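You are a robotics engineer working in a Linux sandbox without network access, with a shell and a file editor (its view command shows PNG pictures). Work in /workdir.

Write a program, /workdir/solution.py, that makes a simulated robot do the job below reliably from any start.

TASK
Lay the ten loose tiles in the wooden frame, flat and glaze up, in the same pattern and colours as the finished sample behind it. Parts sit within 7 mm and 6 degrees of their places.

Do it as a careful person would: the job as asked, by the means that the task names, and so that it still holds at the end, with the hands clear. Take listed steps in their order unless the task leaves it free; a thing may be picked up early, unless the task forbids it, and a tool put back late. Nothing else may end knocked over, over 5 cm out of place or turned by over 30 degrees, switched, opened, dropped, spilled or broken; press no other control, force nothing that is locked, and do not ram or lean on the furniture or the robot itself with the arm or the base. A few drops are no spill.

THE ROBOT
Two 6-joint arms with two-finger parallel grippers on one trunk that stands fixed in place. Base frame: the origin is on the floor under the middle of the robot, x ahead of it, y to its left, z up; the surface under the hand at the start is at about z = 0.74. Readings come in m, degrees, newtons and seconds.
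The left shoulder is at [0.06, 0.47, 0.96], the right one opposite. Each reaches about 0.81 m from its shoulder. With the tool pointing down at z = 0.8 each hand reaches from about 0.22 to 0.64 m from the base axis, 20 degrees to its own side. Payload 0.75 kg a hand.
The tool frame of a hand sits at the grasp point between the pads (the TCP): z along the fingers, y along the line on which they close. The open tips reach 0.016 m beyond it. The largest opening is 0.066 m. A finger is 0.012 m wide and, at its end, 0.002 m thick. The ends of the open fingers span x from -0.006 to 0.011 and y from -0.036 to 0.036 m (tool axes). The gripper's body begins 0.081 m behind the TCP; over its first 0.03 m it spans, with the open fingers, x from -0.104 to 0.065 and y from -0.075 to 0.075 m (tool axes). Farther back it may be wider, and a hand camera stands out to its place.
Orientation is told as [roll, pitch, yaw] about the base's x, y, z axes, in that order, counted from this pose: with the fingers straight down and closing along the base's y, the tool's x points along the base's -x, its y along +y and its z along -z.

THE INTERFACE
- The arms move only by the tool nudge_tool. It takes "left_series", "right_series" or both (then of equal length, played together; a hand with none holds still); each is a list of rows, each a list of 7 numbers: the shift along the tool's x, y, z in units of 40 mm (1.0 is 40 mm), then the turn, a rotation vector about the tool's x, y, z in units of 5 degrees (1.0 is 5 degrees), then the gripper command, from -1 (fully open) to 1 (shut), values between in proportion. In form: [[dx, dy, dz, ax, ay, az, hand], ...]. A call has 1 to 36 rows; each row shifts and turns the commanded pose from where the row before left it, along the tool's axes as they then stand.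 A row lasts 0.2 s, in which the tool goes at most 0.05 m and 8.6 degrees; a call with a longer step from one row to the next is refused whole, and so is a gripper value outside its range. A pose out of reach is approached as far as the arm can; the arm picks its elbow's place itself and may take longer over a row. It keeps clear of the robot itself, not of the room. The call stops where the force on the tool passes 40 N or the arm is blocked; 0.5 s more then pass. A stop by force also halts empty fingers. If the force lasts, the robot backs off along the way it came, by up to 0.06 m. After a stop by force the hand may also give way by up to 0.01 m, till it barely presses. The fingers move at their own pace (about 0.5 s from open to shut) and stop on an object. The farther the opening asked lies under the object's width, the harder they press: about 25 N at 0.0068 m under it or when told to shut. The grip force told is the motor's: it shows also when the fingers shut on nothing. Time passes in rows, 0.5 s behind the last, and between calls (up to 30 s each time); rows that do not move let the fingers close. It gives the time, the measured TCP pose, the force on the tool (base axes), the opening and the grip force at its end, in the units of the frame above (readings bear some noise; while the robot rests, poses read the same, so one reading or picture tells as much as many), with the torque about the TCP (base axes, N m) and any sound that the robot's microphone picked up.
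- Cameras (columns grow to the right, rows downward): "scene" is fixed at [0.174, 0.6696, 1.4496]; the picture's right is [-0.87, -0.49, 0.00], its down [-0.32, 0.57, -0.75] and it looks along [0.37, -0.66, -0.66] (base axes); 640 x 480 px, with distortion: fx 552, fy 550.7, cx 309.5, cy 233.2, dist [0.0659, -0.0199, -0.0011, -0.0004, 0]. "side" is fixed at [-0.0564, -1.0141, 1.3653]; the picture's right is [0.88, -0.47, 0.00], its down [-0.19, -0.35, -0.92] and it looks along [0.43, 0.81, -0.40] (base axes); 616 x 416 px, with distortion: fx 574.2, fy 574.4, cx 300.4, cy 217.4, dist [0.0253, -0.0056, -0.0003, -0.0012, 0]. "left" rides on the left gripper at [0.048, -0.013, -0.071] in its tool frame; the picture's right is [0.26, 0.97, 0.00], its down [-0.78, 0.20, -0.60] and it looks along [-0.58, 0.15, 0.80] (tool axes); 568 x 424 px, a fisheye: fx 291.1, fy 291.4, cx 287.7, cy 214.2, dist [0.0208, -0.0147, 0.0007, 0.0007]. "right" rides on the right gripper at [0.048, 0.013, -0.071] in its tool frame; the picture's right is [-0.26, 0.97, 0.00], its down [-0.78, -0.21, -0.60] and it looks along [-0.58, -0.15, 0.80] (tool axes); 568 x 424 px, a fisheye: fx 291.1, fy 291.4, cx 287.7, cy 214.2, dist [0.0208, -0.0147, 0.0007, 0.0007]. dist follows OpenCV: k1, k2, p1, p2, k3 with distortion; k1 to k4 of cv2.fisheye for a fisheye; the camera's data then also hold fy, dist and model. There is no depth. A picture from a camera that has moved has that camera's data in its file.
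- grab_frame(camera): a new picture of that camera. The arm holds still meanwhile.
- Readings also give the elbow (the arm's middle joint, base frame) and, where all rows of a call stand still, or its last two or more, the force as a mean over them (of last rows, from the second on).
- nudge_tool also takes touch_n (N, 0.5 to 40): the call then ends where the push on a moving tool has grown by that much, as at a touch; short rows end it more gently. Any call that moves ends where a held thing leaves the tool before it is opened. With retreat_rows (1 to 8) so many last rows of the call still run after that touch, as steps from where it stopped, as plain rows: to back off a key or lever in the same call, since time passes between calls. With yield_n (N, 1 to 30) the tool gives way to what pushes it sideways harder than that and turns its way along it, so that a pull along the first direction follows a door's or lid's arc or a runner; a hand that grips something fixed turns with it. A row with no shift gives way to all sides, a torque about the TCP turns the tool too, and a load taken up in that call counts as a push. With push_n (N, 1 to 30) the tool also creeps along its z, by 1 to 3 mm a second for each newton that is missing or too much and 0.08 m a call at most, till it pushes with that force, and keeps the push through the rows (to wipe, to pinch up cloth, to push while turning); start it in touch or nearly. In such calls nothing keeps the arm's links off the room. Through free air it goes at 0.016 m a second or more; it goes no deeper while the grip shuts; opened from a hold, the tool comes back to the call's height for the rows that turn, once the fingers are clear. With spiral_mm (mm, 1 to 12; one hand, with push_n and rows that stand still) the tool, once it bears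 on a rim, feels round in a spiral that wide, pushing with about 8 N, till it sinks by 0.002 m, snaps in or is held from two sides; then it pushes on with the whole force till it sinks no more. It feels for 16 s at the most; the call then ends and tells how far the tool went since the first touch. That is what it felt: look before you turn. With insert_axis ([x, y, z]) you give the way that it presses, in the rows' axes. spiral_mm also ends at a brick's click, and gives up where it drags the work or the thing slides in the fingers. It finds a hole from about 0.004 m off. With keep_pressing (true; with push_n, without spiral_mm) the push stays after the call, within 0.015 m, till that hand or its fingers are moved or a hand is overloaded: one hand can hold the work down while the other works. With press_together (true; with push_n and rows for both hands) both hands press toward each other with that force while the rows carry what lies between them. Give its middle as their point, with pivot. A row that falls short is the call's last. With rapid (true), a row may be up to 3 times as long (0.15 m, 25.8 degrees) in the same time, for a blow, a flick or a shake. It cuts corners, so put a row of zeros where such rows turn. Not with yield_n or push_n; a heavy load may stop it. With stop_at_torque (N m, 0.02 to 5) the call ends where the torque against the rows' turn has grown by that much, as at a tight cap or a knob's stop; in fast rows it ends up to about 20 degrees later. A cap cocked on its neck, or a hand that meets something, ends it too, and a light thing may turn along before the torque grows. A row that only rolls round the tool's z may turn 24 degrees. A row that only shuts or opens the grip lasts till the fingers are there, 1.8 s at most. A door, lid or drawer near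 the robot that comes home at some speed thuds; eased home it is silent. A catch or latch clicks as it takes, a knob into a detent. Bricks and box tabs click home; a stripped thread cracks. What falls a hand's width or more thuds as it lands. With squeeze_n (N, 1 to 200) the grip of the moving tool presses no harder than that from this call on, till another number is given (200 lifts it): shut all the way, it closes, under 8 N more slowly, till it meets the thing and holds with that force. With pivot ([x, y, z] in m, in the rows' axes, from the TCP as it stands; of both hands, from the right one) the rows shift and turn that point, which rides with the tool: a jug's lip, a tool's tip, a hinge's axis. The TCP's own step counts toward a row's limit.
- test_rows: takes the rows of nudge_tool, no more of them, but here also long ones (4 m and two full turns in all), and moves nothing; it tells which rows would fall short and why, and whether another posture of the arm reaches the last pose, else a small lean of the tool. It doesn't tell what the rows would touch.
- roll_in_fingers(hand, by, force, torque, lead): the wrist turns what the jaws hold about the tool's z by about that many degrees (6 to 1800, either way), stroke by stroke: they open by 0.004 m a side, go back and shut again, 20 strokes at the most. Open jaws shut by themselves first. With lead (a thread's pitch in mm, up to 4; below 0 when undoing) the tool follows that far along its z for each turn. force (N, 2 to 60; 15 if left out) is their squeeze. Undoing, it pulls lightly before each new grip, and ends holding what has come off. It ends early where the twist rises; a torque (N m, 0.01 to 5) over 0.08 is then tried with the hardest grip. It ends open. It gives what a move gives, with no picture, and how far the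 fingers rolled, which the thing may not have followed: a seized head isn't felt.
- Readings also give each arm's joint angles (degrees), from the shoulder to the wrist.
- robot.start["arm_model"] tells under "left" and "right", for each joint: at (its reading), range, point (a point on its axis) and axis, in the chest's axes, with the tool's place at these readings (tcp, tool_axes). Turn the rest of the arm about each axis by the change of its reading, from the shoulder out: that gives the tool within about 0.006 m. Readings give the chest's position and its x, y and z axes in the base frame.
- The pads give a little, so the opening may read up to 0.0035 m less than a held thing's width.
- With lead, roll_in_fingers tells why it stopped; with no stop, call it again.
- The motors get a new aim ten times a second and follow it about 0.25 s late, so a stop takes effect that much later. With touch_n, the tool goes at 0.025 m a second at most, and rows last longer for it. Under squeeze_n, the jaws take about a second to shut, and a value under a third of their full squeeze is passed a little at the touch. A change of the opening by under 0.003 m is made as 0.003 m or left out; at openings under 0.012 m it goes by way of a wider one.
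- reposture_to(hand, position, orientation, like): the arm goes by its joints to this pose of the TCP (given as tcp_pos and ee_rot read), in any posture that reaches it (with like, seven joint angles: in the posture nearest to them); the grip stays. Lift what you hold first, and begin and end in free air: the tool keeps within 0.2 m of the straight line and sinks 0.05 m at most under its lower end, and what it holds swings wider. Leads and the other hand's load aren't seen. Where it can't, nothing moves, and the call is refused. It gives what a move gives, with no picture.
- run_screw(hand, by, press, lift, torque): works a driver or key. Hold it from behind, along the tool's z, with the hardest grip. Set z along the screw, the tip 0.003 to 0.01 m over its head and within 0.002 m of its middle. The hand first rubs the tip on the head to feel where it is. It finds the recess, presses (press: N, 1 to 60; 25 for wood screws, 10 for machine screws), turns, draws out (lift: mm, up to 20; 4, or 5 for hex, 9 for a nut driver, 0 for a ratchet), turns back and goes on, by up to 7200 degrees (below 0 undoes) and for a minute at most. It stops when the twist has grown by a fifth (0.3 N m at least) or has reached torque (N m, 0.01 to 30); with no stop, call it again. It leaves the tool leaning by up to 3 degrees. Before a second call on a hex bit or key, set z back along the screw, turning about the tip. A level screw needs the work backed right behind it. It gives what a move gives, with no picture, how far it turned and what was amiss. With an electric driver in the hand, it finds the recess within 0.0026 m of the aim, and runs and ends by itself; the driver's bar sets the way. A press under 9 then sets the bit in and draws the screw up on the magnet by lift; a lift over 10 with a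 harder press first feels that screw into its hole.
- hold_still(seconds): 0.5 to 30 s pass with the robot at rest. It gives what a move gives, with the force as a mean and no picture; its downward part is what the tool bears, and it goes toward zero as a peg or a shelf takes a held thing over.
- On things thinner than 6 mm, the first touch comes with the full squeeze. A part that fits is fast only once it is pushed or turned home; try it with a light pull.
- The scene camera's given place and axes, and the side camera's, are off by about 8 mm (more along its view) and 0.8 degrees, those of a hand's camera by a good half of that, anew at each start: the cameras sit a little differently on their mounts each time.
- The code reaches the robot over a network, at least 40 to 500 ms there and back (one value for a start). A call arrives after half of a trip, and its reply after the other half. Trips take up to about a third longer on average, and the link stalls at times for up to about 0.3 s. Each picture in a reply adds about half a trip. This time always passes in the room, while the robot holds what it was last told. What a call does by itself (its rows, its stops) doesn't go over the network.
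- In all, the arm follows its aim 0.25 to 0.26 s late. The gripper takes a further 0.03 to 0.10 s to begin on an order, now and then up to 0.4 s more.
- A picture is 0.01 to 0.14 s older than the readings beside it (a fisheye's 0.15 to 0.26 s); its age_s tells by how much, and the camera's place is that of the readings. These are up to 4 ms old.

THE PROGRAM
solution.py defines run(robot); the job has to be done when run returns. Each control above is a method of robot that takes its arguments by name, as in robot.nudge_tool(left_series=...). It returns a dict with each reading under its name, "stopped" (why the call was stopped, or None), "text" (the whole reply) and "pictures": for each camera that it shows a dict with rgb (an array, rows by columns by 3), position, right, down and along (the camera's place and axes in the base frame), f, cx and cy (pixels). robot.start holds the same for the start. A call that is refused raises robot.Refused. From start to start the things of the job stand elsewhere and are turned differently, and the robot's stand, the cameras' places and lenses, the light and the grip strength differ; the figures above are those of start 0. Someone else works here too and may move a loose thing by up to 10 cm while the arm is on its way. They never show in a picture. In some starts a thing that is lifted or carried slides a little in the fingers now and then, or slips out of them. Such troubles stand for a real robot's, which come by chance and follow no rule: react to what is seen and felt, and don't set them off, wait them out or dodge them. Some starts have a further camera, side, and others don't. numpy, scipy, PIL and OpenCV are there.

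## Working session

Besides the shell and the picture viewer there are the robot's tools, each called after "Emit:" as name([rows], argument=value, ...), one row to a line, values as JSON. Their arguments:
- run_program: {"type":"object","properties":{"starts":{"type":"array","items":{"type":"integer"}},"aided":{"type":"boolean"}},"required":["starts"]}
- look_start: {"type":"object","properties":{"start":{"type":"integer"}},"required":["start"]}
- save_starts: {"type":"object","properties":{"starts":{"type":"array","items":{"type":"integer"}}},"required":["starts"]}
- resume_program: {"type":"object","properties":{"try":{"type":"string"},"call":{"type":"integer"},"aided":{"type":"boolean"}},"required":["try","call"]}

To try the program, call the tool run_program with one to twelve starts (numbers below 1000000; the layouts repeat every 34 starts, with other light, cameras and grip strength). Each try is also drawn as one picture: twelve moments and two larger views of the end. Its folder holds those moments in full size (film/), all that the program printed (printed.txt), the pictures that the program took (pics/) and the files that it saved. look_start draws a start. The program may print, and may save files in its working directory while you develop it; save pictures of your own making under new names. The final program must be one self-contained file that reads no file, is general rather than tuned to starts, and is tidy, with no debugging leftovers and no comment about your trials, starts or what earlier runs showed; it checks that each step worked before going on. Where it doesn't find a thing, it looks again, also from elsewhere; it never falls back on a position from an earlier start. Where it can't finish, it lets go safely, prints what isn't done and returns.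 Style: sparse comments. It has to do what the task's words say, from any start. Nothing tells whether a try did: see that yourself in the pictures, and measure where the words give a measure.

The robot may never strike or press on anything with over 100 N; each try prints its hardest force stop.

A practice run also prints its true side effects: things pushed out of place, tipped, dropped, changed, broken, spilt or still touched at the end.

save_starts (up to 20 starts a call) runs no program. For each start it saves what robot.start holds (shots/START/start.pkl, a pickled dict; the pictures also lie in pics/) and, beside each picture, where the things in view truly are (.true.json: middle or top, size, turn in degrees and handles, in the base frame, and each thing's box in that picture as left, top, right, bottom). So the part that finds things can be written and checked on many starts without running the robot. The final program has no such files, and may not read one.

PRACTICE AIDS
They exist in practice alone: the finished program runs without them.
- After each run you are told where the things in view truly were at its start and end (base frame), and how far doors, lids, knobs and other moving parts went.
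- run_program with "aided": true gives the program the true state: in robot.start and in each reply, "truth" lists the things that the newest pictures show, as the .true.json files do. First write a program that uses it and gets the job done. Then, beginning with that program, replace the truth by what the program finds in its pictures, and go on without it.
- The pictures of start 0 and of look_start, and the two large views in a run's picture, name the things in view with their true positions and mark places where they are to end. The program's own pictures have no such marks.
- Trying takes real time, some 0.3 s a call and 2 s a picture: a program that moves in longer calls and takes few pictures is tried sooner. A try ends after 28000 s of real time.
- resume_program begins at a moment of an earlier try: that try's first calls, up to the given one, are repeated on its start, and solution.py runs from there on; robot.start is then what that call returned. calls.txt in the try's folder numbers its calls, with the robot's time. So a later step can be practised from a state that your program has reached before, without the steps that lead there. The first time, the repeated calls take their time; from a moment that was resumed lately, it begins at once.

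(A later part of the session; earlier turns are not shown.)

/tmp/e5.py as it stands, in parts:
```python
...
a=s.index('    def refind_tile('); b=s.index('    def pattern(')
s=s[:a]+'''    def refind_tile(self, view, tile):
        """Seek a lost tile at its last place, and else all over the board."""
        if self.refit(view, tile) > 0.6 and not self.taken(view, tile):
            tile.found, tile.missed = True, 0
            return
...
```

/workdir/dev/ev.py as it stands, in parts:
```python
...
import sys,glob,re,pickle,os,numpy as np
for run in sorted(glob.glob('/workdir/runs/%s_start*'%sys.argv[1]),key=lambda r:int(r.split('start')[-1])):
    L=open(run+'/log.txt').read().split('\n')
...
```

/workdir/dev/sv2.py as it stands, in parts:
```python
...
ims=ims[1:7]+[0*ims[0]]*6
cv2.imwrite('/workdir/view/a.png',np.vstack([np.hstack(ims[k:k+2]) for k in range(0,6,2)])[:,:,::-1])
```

Emit:
run_program(starts=[204,205,206,207,208,209,210,211,212,213,214,215], aided=false)

```text
start 204: the program ran to its end; ended at 544 s after 379 calls; force stops 0; side effects: none; picture: runs/029_start204/film.png
truly, at the start (base frame, m): oblong tile middle [0.465, 0.245, 0.757], turned -87.0 degrees; square tile middle [0.5, 0.36, 0.757], turned -85.0 degrees; oblong tile middle [0.55, -0.225, 0.757], turned -92.0 degrees; oblong tile middle [0.635, 0.245, 0.757], turned -93.0 degrees; oblong tile middle [0.635, -0.225, 0.757], turned -88.0 degrees; oblong tile middle [0.465, -0.225, 0.757], turned -86.0 degrees; oblong tile middle [0.563, 0.227, 0.757], turned -85.0 degrees; square tile middle [0.61, 0.362, 0.757], turned 53.0 degrees; square tile middle [0.595, -0.34, 0.757], turned -87.0 degrees; square tile middle [0.495, -0.317, 0.757], turned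 95.0 degrees; wooden frame middle [0.545, 0.01, 0.761], turned -90.0 degrees; tile kit board middle [0.555, 0.01, 0.746], turned -90.0 degrees
truly, at the end (base frame, m): oblong tile middle [0.468, 0.063, 0.769], turned -90.0 degrees; square tile middle [0.468, -0.014, 0.769], turned -91.0 degrees; oblong tile middle [0.597, 0.039, 0.769], turned 0.0 degrees; oblong tile middle [0.546, 0.089, 0.769], turned 0.0 degrees; oblong tile middle [0.574, -0.042, 0.769], turned -90.0 degrees; oblong tile middle [0.492, -0.067, 0.769], turned 0.0 degrees; oblong tile middle [0.521, 0.012, 0.769], turned -90.0 degrees; square tile middle [0.623, 0.089, 0.769], turned 90.0 degrees; square tile middle [0.624, -0.011, 0.769], turned -90.0 degrees; square tile middle [0.624, -0.067, 0.769], turned 90.0 degrees
All tiles are laid.

start 205: the program ran to its end; ended at 526 s after 387 calls; force stops 0; side effects: none; picture: runs/029_start205/film.png
truly, at the start (base frame, m): oblong tile middle [0.465, 0.245, 0.757], turned -87.0 degrees; square tile middle [0.5, 0.36, 0.757], turned -85.0 degrees; oblong tile middle [0.55, -0.225, 0.757], turned -92.0 degrees; oblong tile middle [0.635, 0.245, 0.757], turned -93.0 degrees; oblong tile middle [0.635, -0.225, 0.757], turned -88.0 degrees; oblong tile middle [0.457, -0.209, 0.757], turned -91.0 degrees; oblong tile middle [0.55, 0.245, 0.757], turned -91.0 degrees; square tile middle [0.595, 0.36, 0.757], turned -94.0 degrees; square tile middle [0.595, -0.34, 0.757], turned -87.0 degrees; square tile middle [0.5, -0.34, 0.757], turned -96.0 degrees; wooden frame middle [0.545, 0.01, 0.761], turned -90.0 degrees; tile kit board middle [0.555, 0.01, 0.746], turned -90.0 degrees
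truly, at the end (base frame, m): oblong tile middle [0.469, 0.061, 0.769], turned -90.0 degrees; square tile middle [0.469, -0.015, 0.769], turned -90.0 degrees; oblong tile middle [0.596, 0.036, 0.769], turned 0.0 degrees; oblong tile middle [0.547, 0.088, 0.769], turned 0.0 degrees; oblong tile middle [0.573, -0.04, 0.769], turned -90.0 degrees; oblong tile middle [0.493, -0.068, 0.769], turned 180.0 degrees; oblong tile middle [0.52, 0.013, 0.769], turned -90.0 degrees; square tile middle [0.624, 0.087, 0.769], turned -90.0 degrees; square tile middle [0.623, -0.015, 0.769], turned -91.0 degrees; square tile middle [0.623, -0.068, 0.769], turned -90.0 degrees
All tiles are laid.

start 206: the program ran to its end; ended at 742 s after 409 calls; force stops 0; side effects: none; picture: runs/029_start206/film.png
truly, at the start (base frame, m): oblong tile middle [0.465, 0.245, 0.757], turned -87.0 degrees; square tile middle [0.5, 0.36, 0.757], turned -85.0 degrees; oblong tile middle [0.55, -0.225, 0.757], turned -92.0 degrees; oblong tile middle [0.635, 0.245, 0.757], turned -93.0 degrees; oblong tile middle [0.635, -0.225, 0.757], turned -88.0 degrees; oblong tile middle [0.465, -0.225, 0.757], turned -86.0 degrees; oblong tile middle [0.55, 0.245, 0.757], turned -91.0 degrees; square tile middle [0.595, 0.36, 0.757], turned -94.0 degrees; square tile middle [0.595, -0.34, 0.757], turned -87.0 degrees; square tile middle [0.488, -0.35, 0.757], turned 176.0 degrees; wooden frame middle [0.545, 0.01, 0.761], turned -90.0 degrees; tile kit board middle [0.555, 0.01, 0.746], turned -90.0 degrees
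truly, at the end (base frame, m): oblong tile middle [0.466, 0.065, 0.769], turned -90.0 degrees; square tile middle [0.467, -0.011, 0.769], turned -91.0 degrees; oblong tile middle [0.597, 0.04, 0.769], turned 0.0 degrees; oblong tile middle [0.547, 0.09, 0.769], turned 0.0 degrees; oblong tile middle [0.572, -0.041, 0.769], turned -91.0 degrees; oblong tile middle [0.492, -0.064, 0.769], turned 0.0 degrees; oblong tile middle [0.521, 0.014, 0.769], turned -90.0 degrees; square tile middle [0.623, 0.09, 0.769], turned -90.0 degrees; square tile middle [0.622, -0.011, 0.769], turned -90.0 degrees; square tile middle [0.622, -0.066, 0.769], turned 180.0 degrees
All tiles are laid.

start 207: the program ran to its end; ended at 484 s after 359 calls; force stops 0; side effects: none; picture: runs/029_start207/film.png
truly, at the start (base frame, m): oblong tile middle [0.465, 0.245, 0.757], turned -87.0 degrees; square tile middle [0.486, 0.377, 0.757], turned 170.0 degrees; oblong tile middle [0.55, -0.225, 0.757], turned -92.0 degrees; oblong tile middle [0.635, 0.245, 0.757], turned -93.0 degrees; oblong tile middle [0.645, -0.261, 0.757], turned -14.0 degrees; oblong tile middle [0.465, -0.225, 0.757], turned -86.0 degrees; oblong tile middle [0.55, 0.245, 0.757], turned -91.0 degrees; square tile middle [0.595, 0.36, 0.757], turned -94.0 degrees; square tile middle [0.595, -0.34, 0.757], turned -87.0 degrees; square tile middle [0.5, -0.34, 0.757], turned -96.0 degrees; wooden frame middle [0.545, 0.01, 0.761], turned -90.0 degrees; tile kit board middle [0.555, 0.01, 0.746], turned -90.0 degrees
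truly, at the end (base frame, m): oblong tile middle [0.467, 0.062, 0.769], turned -90.0 degrees; square tile middle [0.467, -0.014, 0.769], turned 180.0 degrees; oblong tile middle [0.598, 0.039, 0.769], turned 0.0 degrees; oblong tile middle [0.547, 0.089, 0.769], turned 0.0 degrees; oblong tile middle [0.573, -0.042, 0.769], turned 90.0 degrees; oblong tile middle [0.493, -0.067, 0.769], turned 0.0 degrees; oblong tile middle [0.522, 0.012, 0.769], turned -88.0 degrees; square tile middle [0.623, 0.089, 0.769], turned -90.0 degrees; square tile middle [0.624, -0.013, 0.769], turned -91.0 degrees; square tile middle [0.623, -0.067, 0.769], turned -90.0 degrees
All tiles are laid.

start 208: the program ran to its end; ended at 636 s after 381 calls; force stops 0; side effects: none; picture: runs/029_start208/film.png
truly, at the start (base frame, m): oblong tile middle [0.465, 0.245, 0.757], turned -87.0 degrees; square tile middle [0.5, 0.36, 0.757], turned -85.0 degrees; oblong tile middle [0.543, -0.185, 0.757], turned -80.0 degrees; oblong tile middle [0.635, 0.245, 0.757], turned -93.0 degrees; oblong tile middle [0.635, -0.225, 0.757], turned -88.0 degrees; oblong tile middle [0.465, -0.225, 0.757], turned -86.0 degrees; oblong tile middle [0.55, 0.245, 0.757], turned -91.0 degrees; square tile middle [0.595, 0.36, 0.757], turned -94.0 degrees; square tile middle [0.595, -0.34, 0.757], turned -87.0 degrees; square tile middle [0.493, -0.35, 0.757], turned -23.0 degrees; wooden frame middle [0.545, 0.01, 0.761], turned -90.0 degrees; tile kit board middle [0.555, 0.01, 0.746], turned -90.0 degrees
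truly, at the end (base frame, m): oblong tile middle [0.466, 0.063, 0.769], turned -90.0 degrees; square tile middle [0.467, -0.013, 0.769], turned -90.0 degrees; oblong tile middle [0.597, 0.039, 0.769], turned 0.0 degrees; oblong tile middle [0.547, 0.089, 0.769], turned 0.0 degrees; oblong tile middle [0.57, -0.041, 0.769], turned -90.0 degrees; oblong tile middle [0.492, -0.067, 0.769], turned 0.0 degrees; oblong tile middle [0.52, 0.014, 0.769], turned -90.0 degrees; square tile middle [0.623, 0.089, 0.769], turned -90.0 degrees; square tile middle [0.621, -0.012, 0.769], turned -91.0 degrees; square tile middle [0.621, -0.065, 0.769], turned 0.0 degrees
All tiles are laid.

start 209: the program ran to its end; ended at 532 s after 373 calls; force stops 0; side effects: none; picture: runs/029_start209/film.png
truly, at the start (base frame, m): oblong tile middle [0.465, 0.195, 0.757], turned -87.0 degrees; square tile middle [0.5, 0.31, 0.757], turned -85.0 degrees; oblong tile middle [0.55, -0.275, 0.757], turned -92.0 degrees; oblong tile middle [0.635, 0.195, 0.757], turned -93.0 degrees; oblong tile middle [0.635, -0.275, 0.757], turned -88.0 degrees; oblong tile middle [0.462, -0.294, 0.757], turned -69.0 degrees; oblong tile middle [0.55, 0.195, 0.757], turned -91.0 degrees; square tile middle [0.577, 0.307, 0.757], turned 33.0 degrees; square tile middle [0.585, -0.385, 0.757], turned 144.0 degrees; square tile middle [0.5, -0.39, 0.757], turned -96.0 degrees; wooden frame middle [0.545, -0.04, 0.761], turned -90.0 degrees; tile kit board middle [0.555, -0.04, 0.746], turned -90.0 degrees
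truly, at the end (base frame, m): oblong tile middle [0.469, 0.012, 0.769], turned -90.0 degrees; square tile middle [0.467, -0.067, 0.769], turned -91.0 degrees; oblong tile middle [0.598, -0.016, 0.769], turned 179.0 degrees; oblong tile middle [0.547, 0.037, 0.769], turned 1.0 degrees; oblong tile middle [0.574, -0.093, 0.769], turned -90.0 degrees; oblong tile middle [0.494, -0.118, 0.769], turned -1.0 degrees; oblong tile middle [0.522, -0.042, 0.769], turned -90.0 degrees; square tile middle [0.624, 0.037, 0.769], turned 0.0 degrees; square tile middle [0.624, -0.067, 0.769], turned 180.0 degrees; square tile middle [0.624, -0.119, 0.769], turned -90.0 degrees
All tiles are laid.

start 210: the program ran to its end; ended at 762 s after 453 calls; force stops 0; side effects: none; picture: runs/029_start210/film.png
truly, at the start (base frame, m): oblong tile middle [0.465, 0.245, 0.757], turned -87.0 degrees; square tile middle [0.5, 0.36, 0.757], turned -85.0 degrees; oblong tile middle [0.55, -0.225, 0.757], turned -92.0 degrees; oblong tile middle [0.635, 0.245, 0.757], turned -93.0 degrees; oblong tile middle [0.635, -0.225, 0.757], turned -88.0 degrees; oblong tile middle [0.465, -0.225, 0.757], turned -86.0 degrees; oblong tile middle [0.55, 0.245, 0.757], turned -91.0 degrees; square tile middle [0.595, 0.36, 0.757], turned -94.0 degrees; square tile middle [0.595, -0.34, 0.757], turned -87.0 degrees; square tile middle [0.5, -0.34, 0.757], turned -96.0 degrees; wooden frame middle [0.545, 0.01, 0.761], turned -90.0 degrees; tile kit board middle [0.555, 0.01, 0.746], turned -90.0 degrees
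truly, at the end (base frame, m): oblong tile middle [0.468, 0.064, 0.769], turned -89.0 degrees; square tile middle [0.468, -0.012, 0.769], turned -90.0 degrees; oblong tile middle [0.598, 0.041, 0.769], turned 0.0 degrees; oblong tile middle [0.548, 0.09, 0.769], turned 0.0 degrees; oblong tile middle [0.573, -0.041, 0.769], turned -90.0 degrees; oblong tile middle [0.493, -0.066, 0.769], turned 0.0 degrees; oblong tile middle [0.521, 0.013, 0.769], turned -91.0 degrees; square tile middle [0.623, 0.091, 0.769], turned -90.0 degrees; square tile middle [0.624, -0.012, 0.769], turned -90.0 degrees; square tile middle [0.623, -0.065, 0.769], turned -90.0 degrees
All tiles are laid.

start 211: the program ran to its end; ended at 623 s after 438 calls; force stops 0; side effects: none; picture: runs/029_start211/film.png
truly, at the start (base frame, m): oblong tile middle [0.465, 0.245, 0.757], turned -87.0 degrees; square tile middle [0.5, 0.36, 0.757], turned -85.0 degrees; oblong tile middle [0.55, -0.225, 0.757], turned -92.0 degrees; oblong tile middle [0.635, 0.245, 0.757], turned -93.0 degrees; oblong tile middle [0.635, -0.225, 0.757], turned -88.0 degrees; oblong tile middle [0.465, -0.225, 0.757], turned -86.0 degrees; oblong tile middle [0.552, 0.21, 0.757], turned 78.0 degrees; square tile middle [0.595, 0.36, 0.757], turned -94.0 degrees; square tile middle [0.595, -0.34, 0.757], turned -87.0 degrees; square tile middle [0.482, -0.319, 0.757], turned -4.0 degrees; wooden frame middle [0.545, 0.01, 0.761], turned -90.0 degrees; tile kit board middle [0.555, 0.01, 0.746], turned -90.0 degrees
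truly, at the end (base frame, m): oblong tile middle [0.468, 0.063, 0.769], turned -90.0 degrees; square tile middle [0.468, -0.014, 0.769], turned -90.0 degrees; oblong tile middle [0.598, 0.038, 0.769], turned 0.0 degrees; oblong tile middle [0.546, 0.089, 0.769], turned 0.0 degrees; oblong tile middle [0.574, -0.043, 0.769], turned -89.0 degrees; oblong tile middle [0.493, -0.067, 0.769], turned 0.0 degrees; oblong tile middle [0.522, 0.012, 0.769], turned 89.0 degrees; square tile middle [0.623, 0.089, 0.769], turned -89.0 degrees; square tile middle [0.624, -0.013, 0.769], turned -90.0 degrees; square tile middle [0.625, -0.063, 0.769], turned 0.0 degrees
All tiles are laid.

start 212: the program ran to its end; ended at 1075 s after 658 calls; force stops 0; side effects: none; picture: runs/029_start212/film.png
truly, at the start (base frame, m): oblong tile middle [0.515, 0.245, 0.757], turned -87.0 degrees; square tile middle [0.55, 0.36, 0.757], turned -85.0 degrees; oblong tile middle [0.6, -0.225, 0.757], turned -92.0 degrees; oblong tile middle [0.685, 0.245, 0.757], turned -93.0 degrees; oblong tile middle [0.685, -0.225, 0.757], turned -88.0 degrees; oblong tile middle [0.497, -0.225, 0.757], turned -175.0 degrees; oblong tile middle [0.6, 0.245, 0.757], turned -91.0 degrees; square tile middle [0.639, 0.346, 0.757], turned -100.0 degrees; square tile middle [0.626, -0.348, 0.757], turned 74.0 degrees; square tile middle [0.55, -0.34, 0.757], turned -96.0 degrees; wooden frame middle [0.595, 0.01, 0.761], turned -90.0 degrees; tile kit board middle [0.605, 0.01, 0.746], turned -90.0 degrees
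truly, at the end (base frame, m): oblong tile middle [0.519, 0.063, 0.769], turned -90.0 degrees; square tile middle [0.518, -0.013, 0.769], turned -90.0 degrees; oblong tile middle [0.648, 0.038, 0.769], turned 1.0 degrees; oblong tile middle [0.597, 0.089, 0.769], turned 0.0 degrees; oblong tile middle [0.624, -0.041, 0.769], turned -91.0 degrees; oblong tile middle [0.544, -0.067, 0.769], turned 180.0 degrees; oblong tile middle [0.573, 0.013, 0.769], turned -89.0 degrees; square tile middle [0.673, 0.089, 0.769], turned -90.0 degrees; square tile middle [0.674, -0.013, 0.769], turned 90.0 degrees; square tile middle [0.674, -0.067, 0.769], turned -92.0 degrees
All tiles are laid.

start 213: the program ran to its end; ended at 586 s after 341 calls; force stops 0; side effects: none; picture: runs/029_start213/film.png
truly, at the start (base frame, m): oblong tile middle [0.465, 0.195, 0.757], turned -87.0 degrees; square tile middle [0.486, 0.33, 0.757], turned -41.0 degrees; oblong tile middle [0.55, -0.275, 0.757], turned -92.0 degrees; oblong tile middle [0.635, 0.195, 0.757], turned -93.0 degrees; oblong tile middle [0.635, -0.275, 0.757], turned -88.0 degrees; oblong tile middle [0.465, -0.275, 0.757], turned -86.0 degrees; oblong tile middle [0.55, 0.195, 0.757], turned -91.0 degrees; square tile middle [0.595, 0.31, 0.757], turned -94.0 degrees; square tile middle [0.608, -0.387, 0.757], turned 8.0 degrees; square tile middle [0.5, -0.39, 0.757], turned -96.0 degrees; wooden frame middle [0.545, -0.04, 0.761], turned -90.0 degrees; tile kit board middle [0.555, -0.04, 0.746], turned -90.0 degrees
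truly, at the end (base frame, m): oblong tile middle [0.467, 0.012, 0.769], turned -90.0 degrees; square tile middle [0.467, -0.068, 0.769], turned -1.0 degrees; oblong tile middle [0.597, -0.016, 0.769], turned 180.0 degrees; oblong tile middle [0.547, 0.038, 0.769], turned 1.0 degrees; oblong tile middle [0.572, -0.093, 0.769], turned -90.0 degrees; oblong tile middle [0.492, -0.119, 0.769], turned 0.0 degrees; oblong tile middle [0.521, -0.043, 0.769], turned -90.0 degrees; square tile middle [0.624, 0.037, 0.769], turned -90.0 degrees; square tile middle [0.623, -0.067, 0.769], turned -1.0 degrees; square tile middle [0.622, -0.118, 0.769], turned -91.0 degrees
All tiles are laid.

start 214: the program ran to its end; ended at 595 s after 420 calls; force stops 0; side effects: none; picture: runs/029_start214/film.png
truly, at the start (base frame, m): oblong tile middle [0.465, 0.245, 0.757], turned -87.0 degrees; square tile middle [0.5, 0.36, 0.757], turned -85.0 degrees; oblong tile middle [0.55, -0.225, 0.757], turned -92.0 degrees; oblong tile middle [0.635, 0.245, 0.757], turned -93.0 degrees; oblong tile middle [0.635, -0.225, 0.757], turned -88.0 degrees; oblong tile middle [0.465, -0.225, 0.757], turned -86.0 degrees; oblong tile middle [0.55, 0.245, 0.757], turned -91.0 degrees; square tile middle [0.595, 0.36, 0.757], turned -94.0 degrees; square tile middle [0.609, -0.345, 0.757], turned -177.0 degrees; square tile middle [0.5, -0.34, 0.757], turned -96.0 degrees; wooden frame middle [0.545, 0.01, 0.761], turned -90.0 degrees; tile kit board middle [0.555, 0.01, 0.746], turned -90.0 degrees
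truly, at the end (base frame, m): oblong tile middle [0.467, 0.063, 0.769], turned -90.0 degrees; square tile middle [0.467, -0.012, 0.769], turned -90.0 degrees; oblong tile middle [0.598, 0.039, 0.769], turned 0.0 degrees; oblong tile middle [0.548, 0.089, 0.769], turned 0.0 degrees; oblong tile middle [0.573, -0.042, 0.769], turned -90.0 degrees; oblong tile middle [0.493, -0.067, 0.769], turned 0.0 degrees; oblong tile middle [0.521, 0.011, 0.769], turned -90.0 degrees; square tile middle [0.624, 0.089, 0.769], turned -90.0 degrees; square tile middle [0.623, -0.011, 0.769], turned -180.0 degrees; square tile middle [0.623, -0.067, 0.769], turned -90.0 degrees
All tiles are laid.

start 215: the program ran to its end; ended at 556 s after 408 calls; force stops 0; side effects: none; picture: runs/029_start215/film.png
truly, at the start (base frame, m): oblong tile middle [0.465, 0.245, 0.757], turned -87.0 degrees; square tile middle [0.481, 0.365, 0.757], turned 125.0 degrees; oblong tile middle [0.55, -0.225, 0.757], turned -92.0 degrees; oblong tile middle [0.635, 0.245, 0.757], turned -93.0 degrees; oblong tile middle [0.635, -0.225, 0.757], turned -88.0 degrees; oblong tile middle [0.465, -0.225, 0.757], turned -86.0 degrees; oblong tile middle [0.55, 0.245, 0.757], turned -91.0 degrees; square tile middle [0.595, 0.36, 0.757], turned -94.0 degrees; square tile middle [0.598, -0.356, 0.757], turned -88.0 degrees; square tile middle [0.5, -0.34, 0.757], turned -96.0 degrees; wooden frame middle [0.545, 0.01, 0.761], turned -90.0 degrees; tile kit board middle [0.555, 0.01, 0.746], turned -90.0 degrees
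truly, at the end (base frame, m): oblong tile middle [0.468, 0.063, 0.769], turned -90.0 degrees; square tile middle [0.467, -0.013, 0.769], turned 90.0 degrees; oblong tile middle [0.596, 0.038, 0.769], turned 0.0 degrees; oblong tile middle [0.547, 0.088, 0.769], turned 1.0 degrees; oblong tile middle [0.572, -0.043, 0.769], turned -90.0 degrees; oblong tile middle [0.493, -0.066, 0.769], turned 0.0 degrees; oblong tile middle [0.519, 0.012, 0.769], turned -89.0 degrees; square tile middle [0.624, 0.089, 0.769], turned -90.0 degrees; square tile middle [0.623, -0.012, 0.769], turned -91.0 degrees; square tile middle [0.623, -0.066, 0.769], turned -90.0 degrees
All tiles are laid.
```

```bash
cd /workdir; ls runs/029_start204 runs/029_start204/film; cat runs/029_start204/printed.txt; tail -3 runs/029_start204/calls.txt | cut -c1-300; du -sh runs; df -h /workdir | tail -1
```

```text
runs/029_start204:
calls.txt
film
film.png
pics
printed.txt
solution.py

runs/029_start204/film:
00_0s.png
01_26s.png
02_52s.png
03_82s.png
04_109s.png
05_137s.png
06_176s.png
07_219s.png
08_275s.png
09_360s.png
10_450s.png
11_544s.png
All tiles are laid.
377 538.0 s nudge_tool
378 538.2 s grab_frame
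379 544.3 s nudge_tool
14G	runs
/dev/vda        252G   16G   66G  19% /
```

View /workdir/runs/029_start212/film.png

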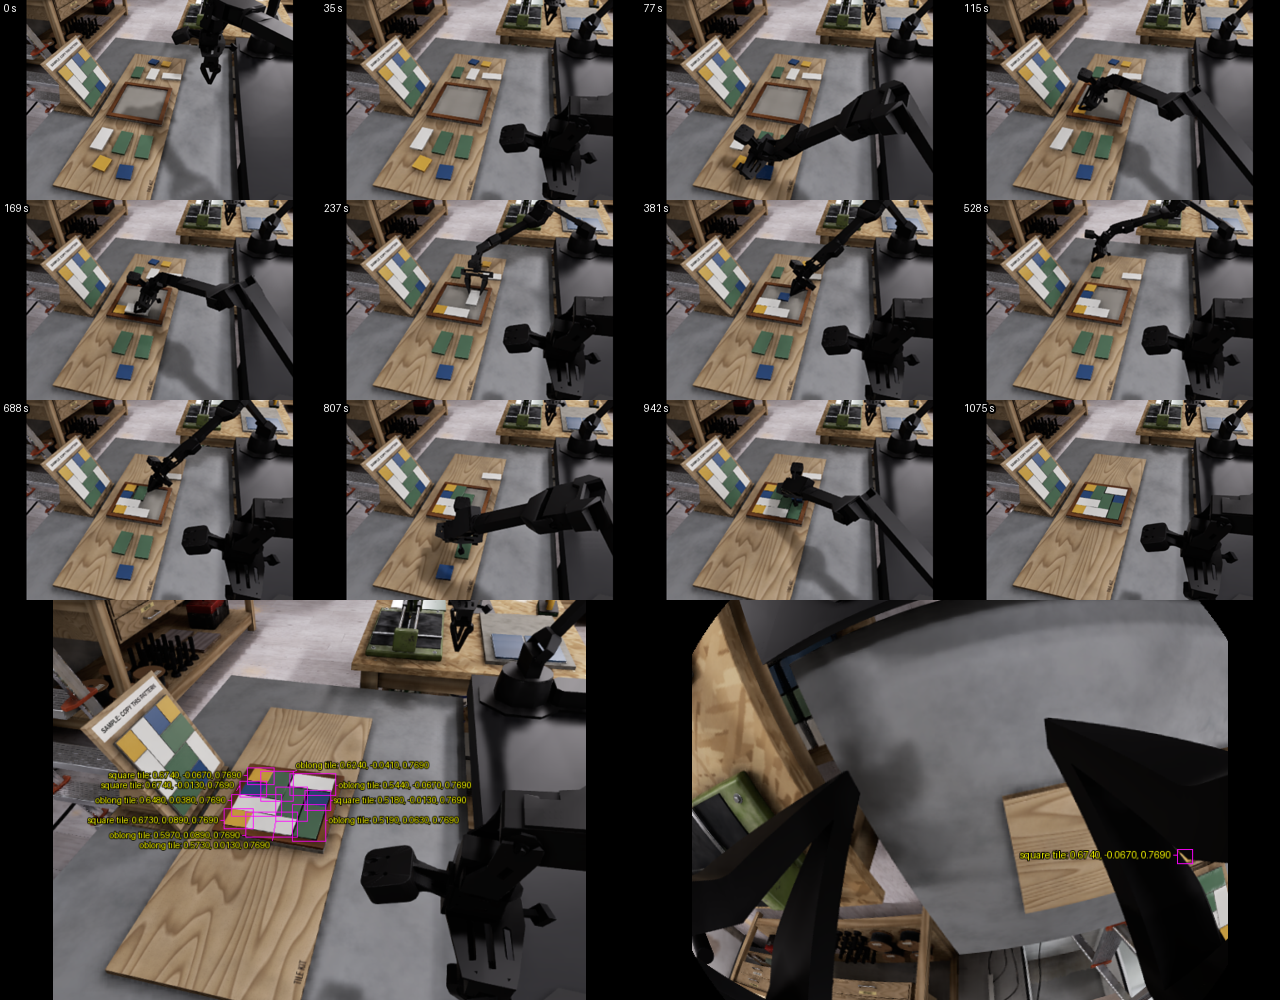

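```bash
cd /workdir/dev; cat > chk.py <<'EOF'
import sys, numpy as np
NOM=[('g',-78,52,90),('b',-78,-26,None),('w',52,26,0),('w',0,78,0),('g',26,-52,90),('w',-52,-78,0),('g',-26,0,90),('y',78,78,None),('b',78,-26,None),('y',78,-78,None)]
for line in open(sys.argv[1]):
    f=line.split()
    if not f: continue
    s=int(f[0]); c=np.array(f[1:3],float); v=np.array(f[3:],float).reshape(10,3)
    worst=0; wa=0; used=set()
    for (col,*_),(x,y,a) in zip(NOM,v):
        d,j=min((np.hypot(x-c[0]-n[1],y-c[1]-n[2]),j) for j,n in enumerate(NOM) if n[0]==col)
        used.add(j); n=NOM[j]
        da=abs((a+45)%90-45) if n[3] is None else abs((a-n[3]+90)%180-90)
        worst=max(worst,d); wa=max(wa,da)
    print(s,'slots',len(used),'worst mm %.1f deg %.0f'%(worst,wa),'OK' if worst<=7 and wa<=6 and len(used)==10 else 'FAIL')
EOF
cat > e029.txt <<'EOF'
204 545 10 468 63 -90 468 -14 -91 597 39 0 546 89 0 574 -42 -90 492 -67 0 521 12 -90 623 89 90 624 -11 -90 624 -67 90
205 545 10 469 61 -90 469 -15 -90 596 36 0 547 88 0 573 -40 -90 493 -68 180 520 13 -90 624 87 -90 623 -15 -91 623 -68 -90
206 545 10 466 65 -90 467 -11 -91 597 40 0 547 90 0 572 -41 -91 492 -64 0 521 14 -90 623 90 -90 622 -11 -90 622 -66 180
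207 545 10 467 62 -90 467 -14 180 598 39 0 547 89 0 573 -42 90 493 -67 0 522 12 -88 623 89 -90 624 -13 -91 623 -67 -90
208 545 10 466 63 -90 467 -13 -90 597 39 0 547 89 0 570 -41 -90 492 -67 0 520 14 -90 623 89 -90 621 -12 -91 621 -65 0
209 545 -40 469 12 -90 467 -67 -91 598 -16 179 547 37 1 574 -93 -90 494 -118 -1 522 -42 -90 624 37 0 624 -67 180 624 -119 -90
210 545 10 468 64 -89 468 -12 -90 598 41 0 548 90 0 573 -41 -90 493 -66 0 521 13 -91 623 91 -90 624 -12 -90 623 -65 -90
211 545 10 468 63 -90 468 -14 -90 598 38 0 546 89 0 574 -43 -89 493 -67 0 522 12 89 623 89 -89 624 -13 -90 625 -63 0
212 595 10 519 63 -90 518 -13 -90 648 38 1 597 89 0 624 -41 -91 544 -67 180 573 13 -89 673 89 -90 674 -13 90 674 -67 -92
213 545 -40 467 12 -90 467 -68 -1 597 -16 180 547 38 1 572 -93 -90 492 -119 0 521 -43 -90 624 37 -90 623 -67 -1 622 -118 -91
214 545 10 467 63 -90 467 -12 -90 598 39 0 548 89 0 573 -42 -90 493 -67 0 521 11 -90 624 89 -90 623 -11 -180 623 -67 -90
215 545 10 468 63 -90 467 -13 90 596 38 0 547 88 1 572 -43 -90 493 -66 0 519 12 -89 624 89 -90 623 -12 -91 623 -66 -90
EOF
python3 chk.py e029.txt
cat > ends.py <<'EOF'
import sys, glob, cv2, numpy as np
ims=[]
for d in sorted(glob.glob('/workdir/runs/%s_start*'%sys.argv[1])):
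    im=cv2.imread(sorted(glob.glob(d+'/film/*.png'))[-1])
    h,w=im.shape[:2]
    im=cv2.resize(im[int(h*.12):int(h*.72),int(w*.03):int(w*.68)],(420,290))
    cv2.putText(im,d.split('start')[-1],(5,20),0,0.6,(0,255,255),2)
    ims.append(im)
while len(ims)%3: ims.append(np.zeros_like(ims[0]))
cv2.imwrite('/workdir/view/a.png',np.vstack([np.hstack(ims[i:i+3]) for i in range(0,len(ims),3)]))
EOF
python3 ends.py 029
```

```text
204 slots 10 worst mm 5.1 deg 1 OK
205 slots 10 worst mm 3.2 deg 1 OK
206 slots 10 worst mm 5.1 deg 1 OK
207 slots 10 worst mm 3.6 deg 2 OK
208 slots 10 worst mm 4.5 deg 1 OK
209 slots 10 worst mm 3.6 deg 1 OK
210 slots 10 worst mm 5.1 deg 1 OK
211 slots 10 worst mm 5.4 deg 1 OK
212 slots 10 worst mm 5.0 deg 2 OK
213 slots 10 worst mm 3.6 deg 1 OK
214 slots 10 worst mm 5.0 deg 0 OK
215 slots 10 worst mm 4.0 deg 1 OK
```

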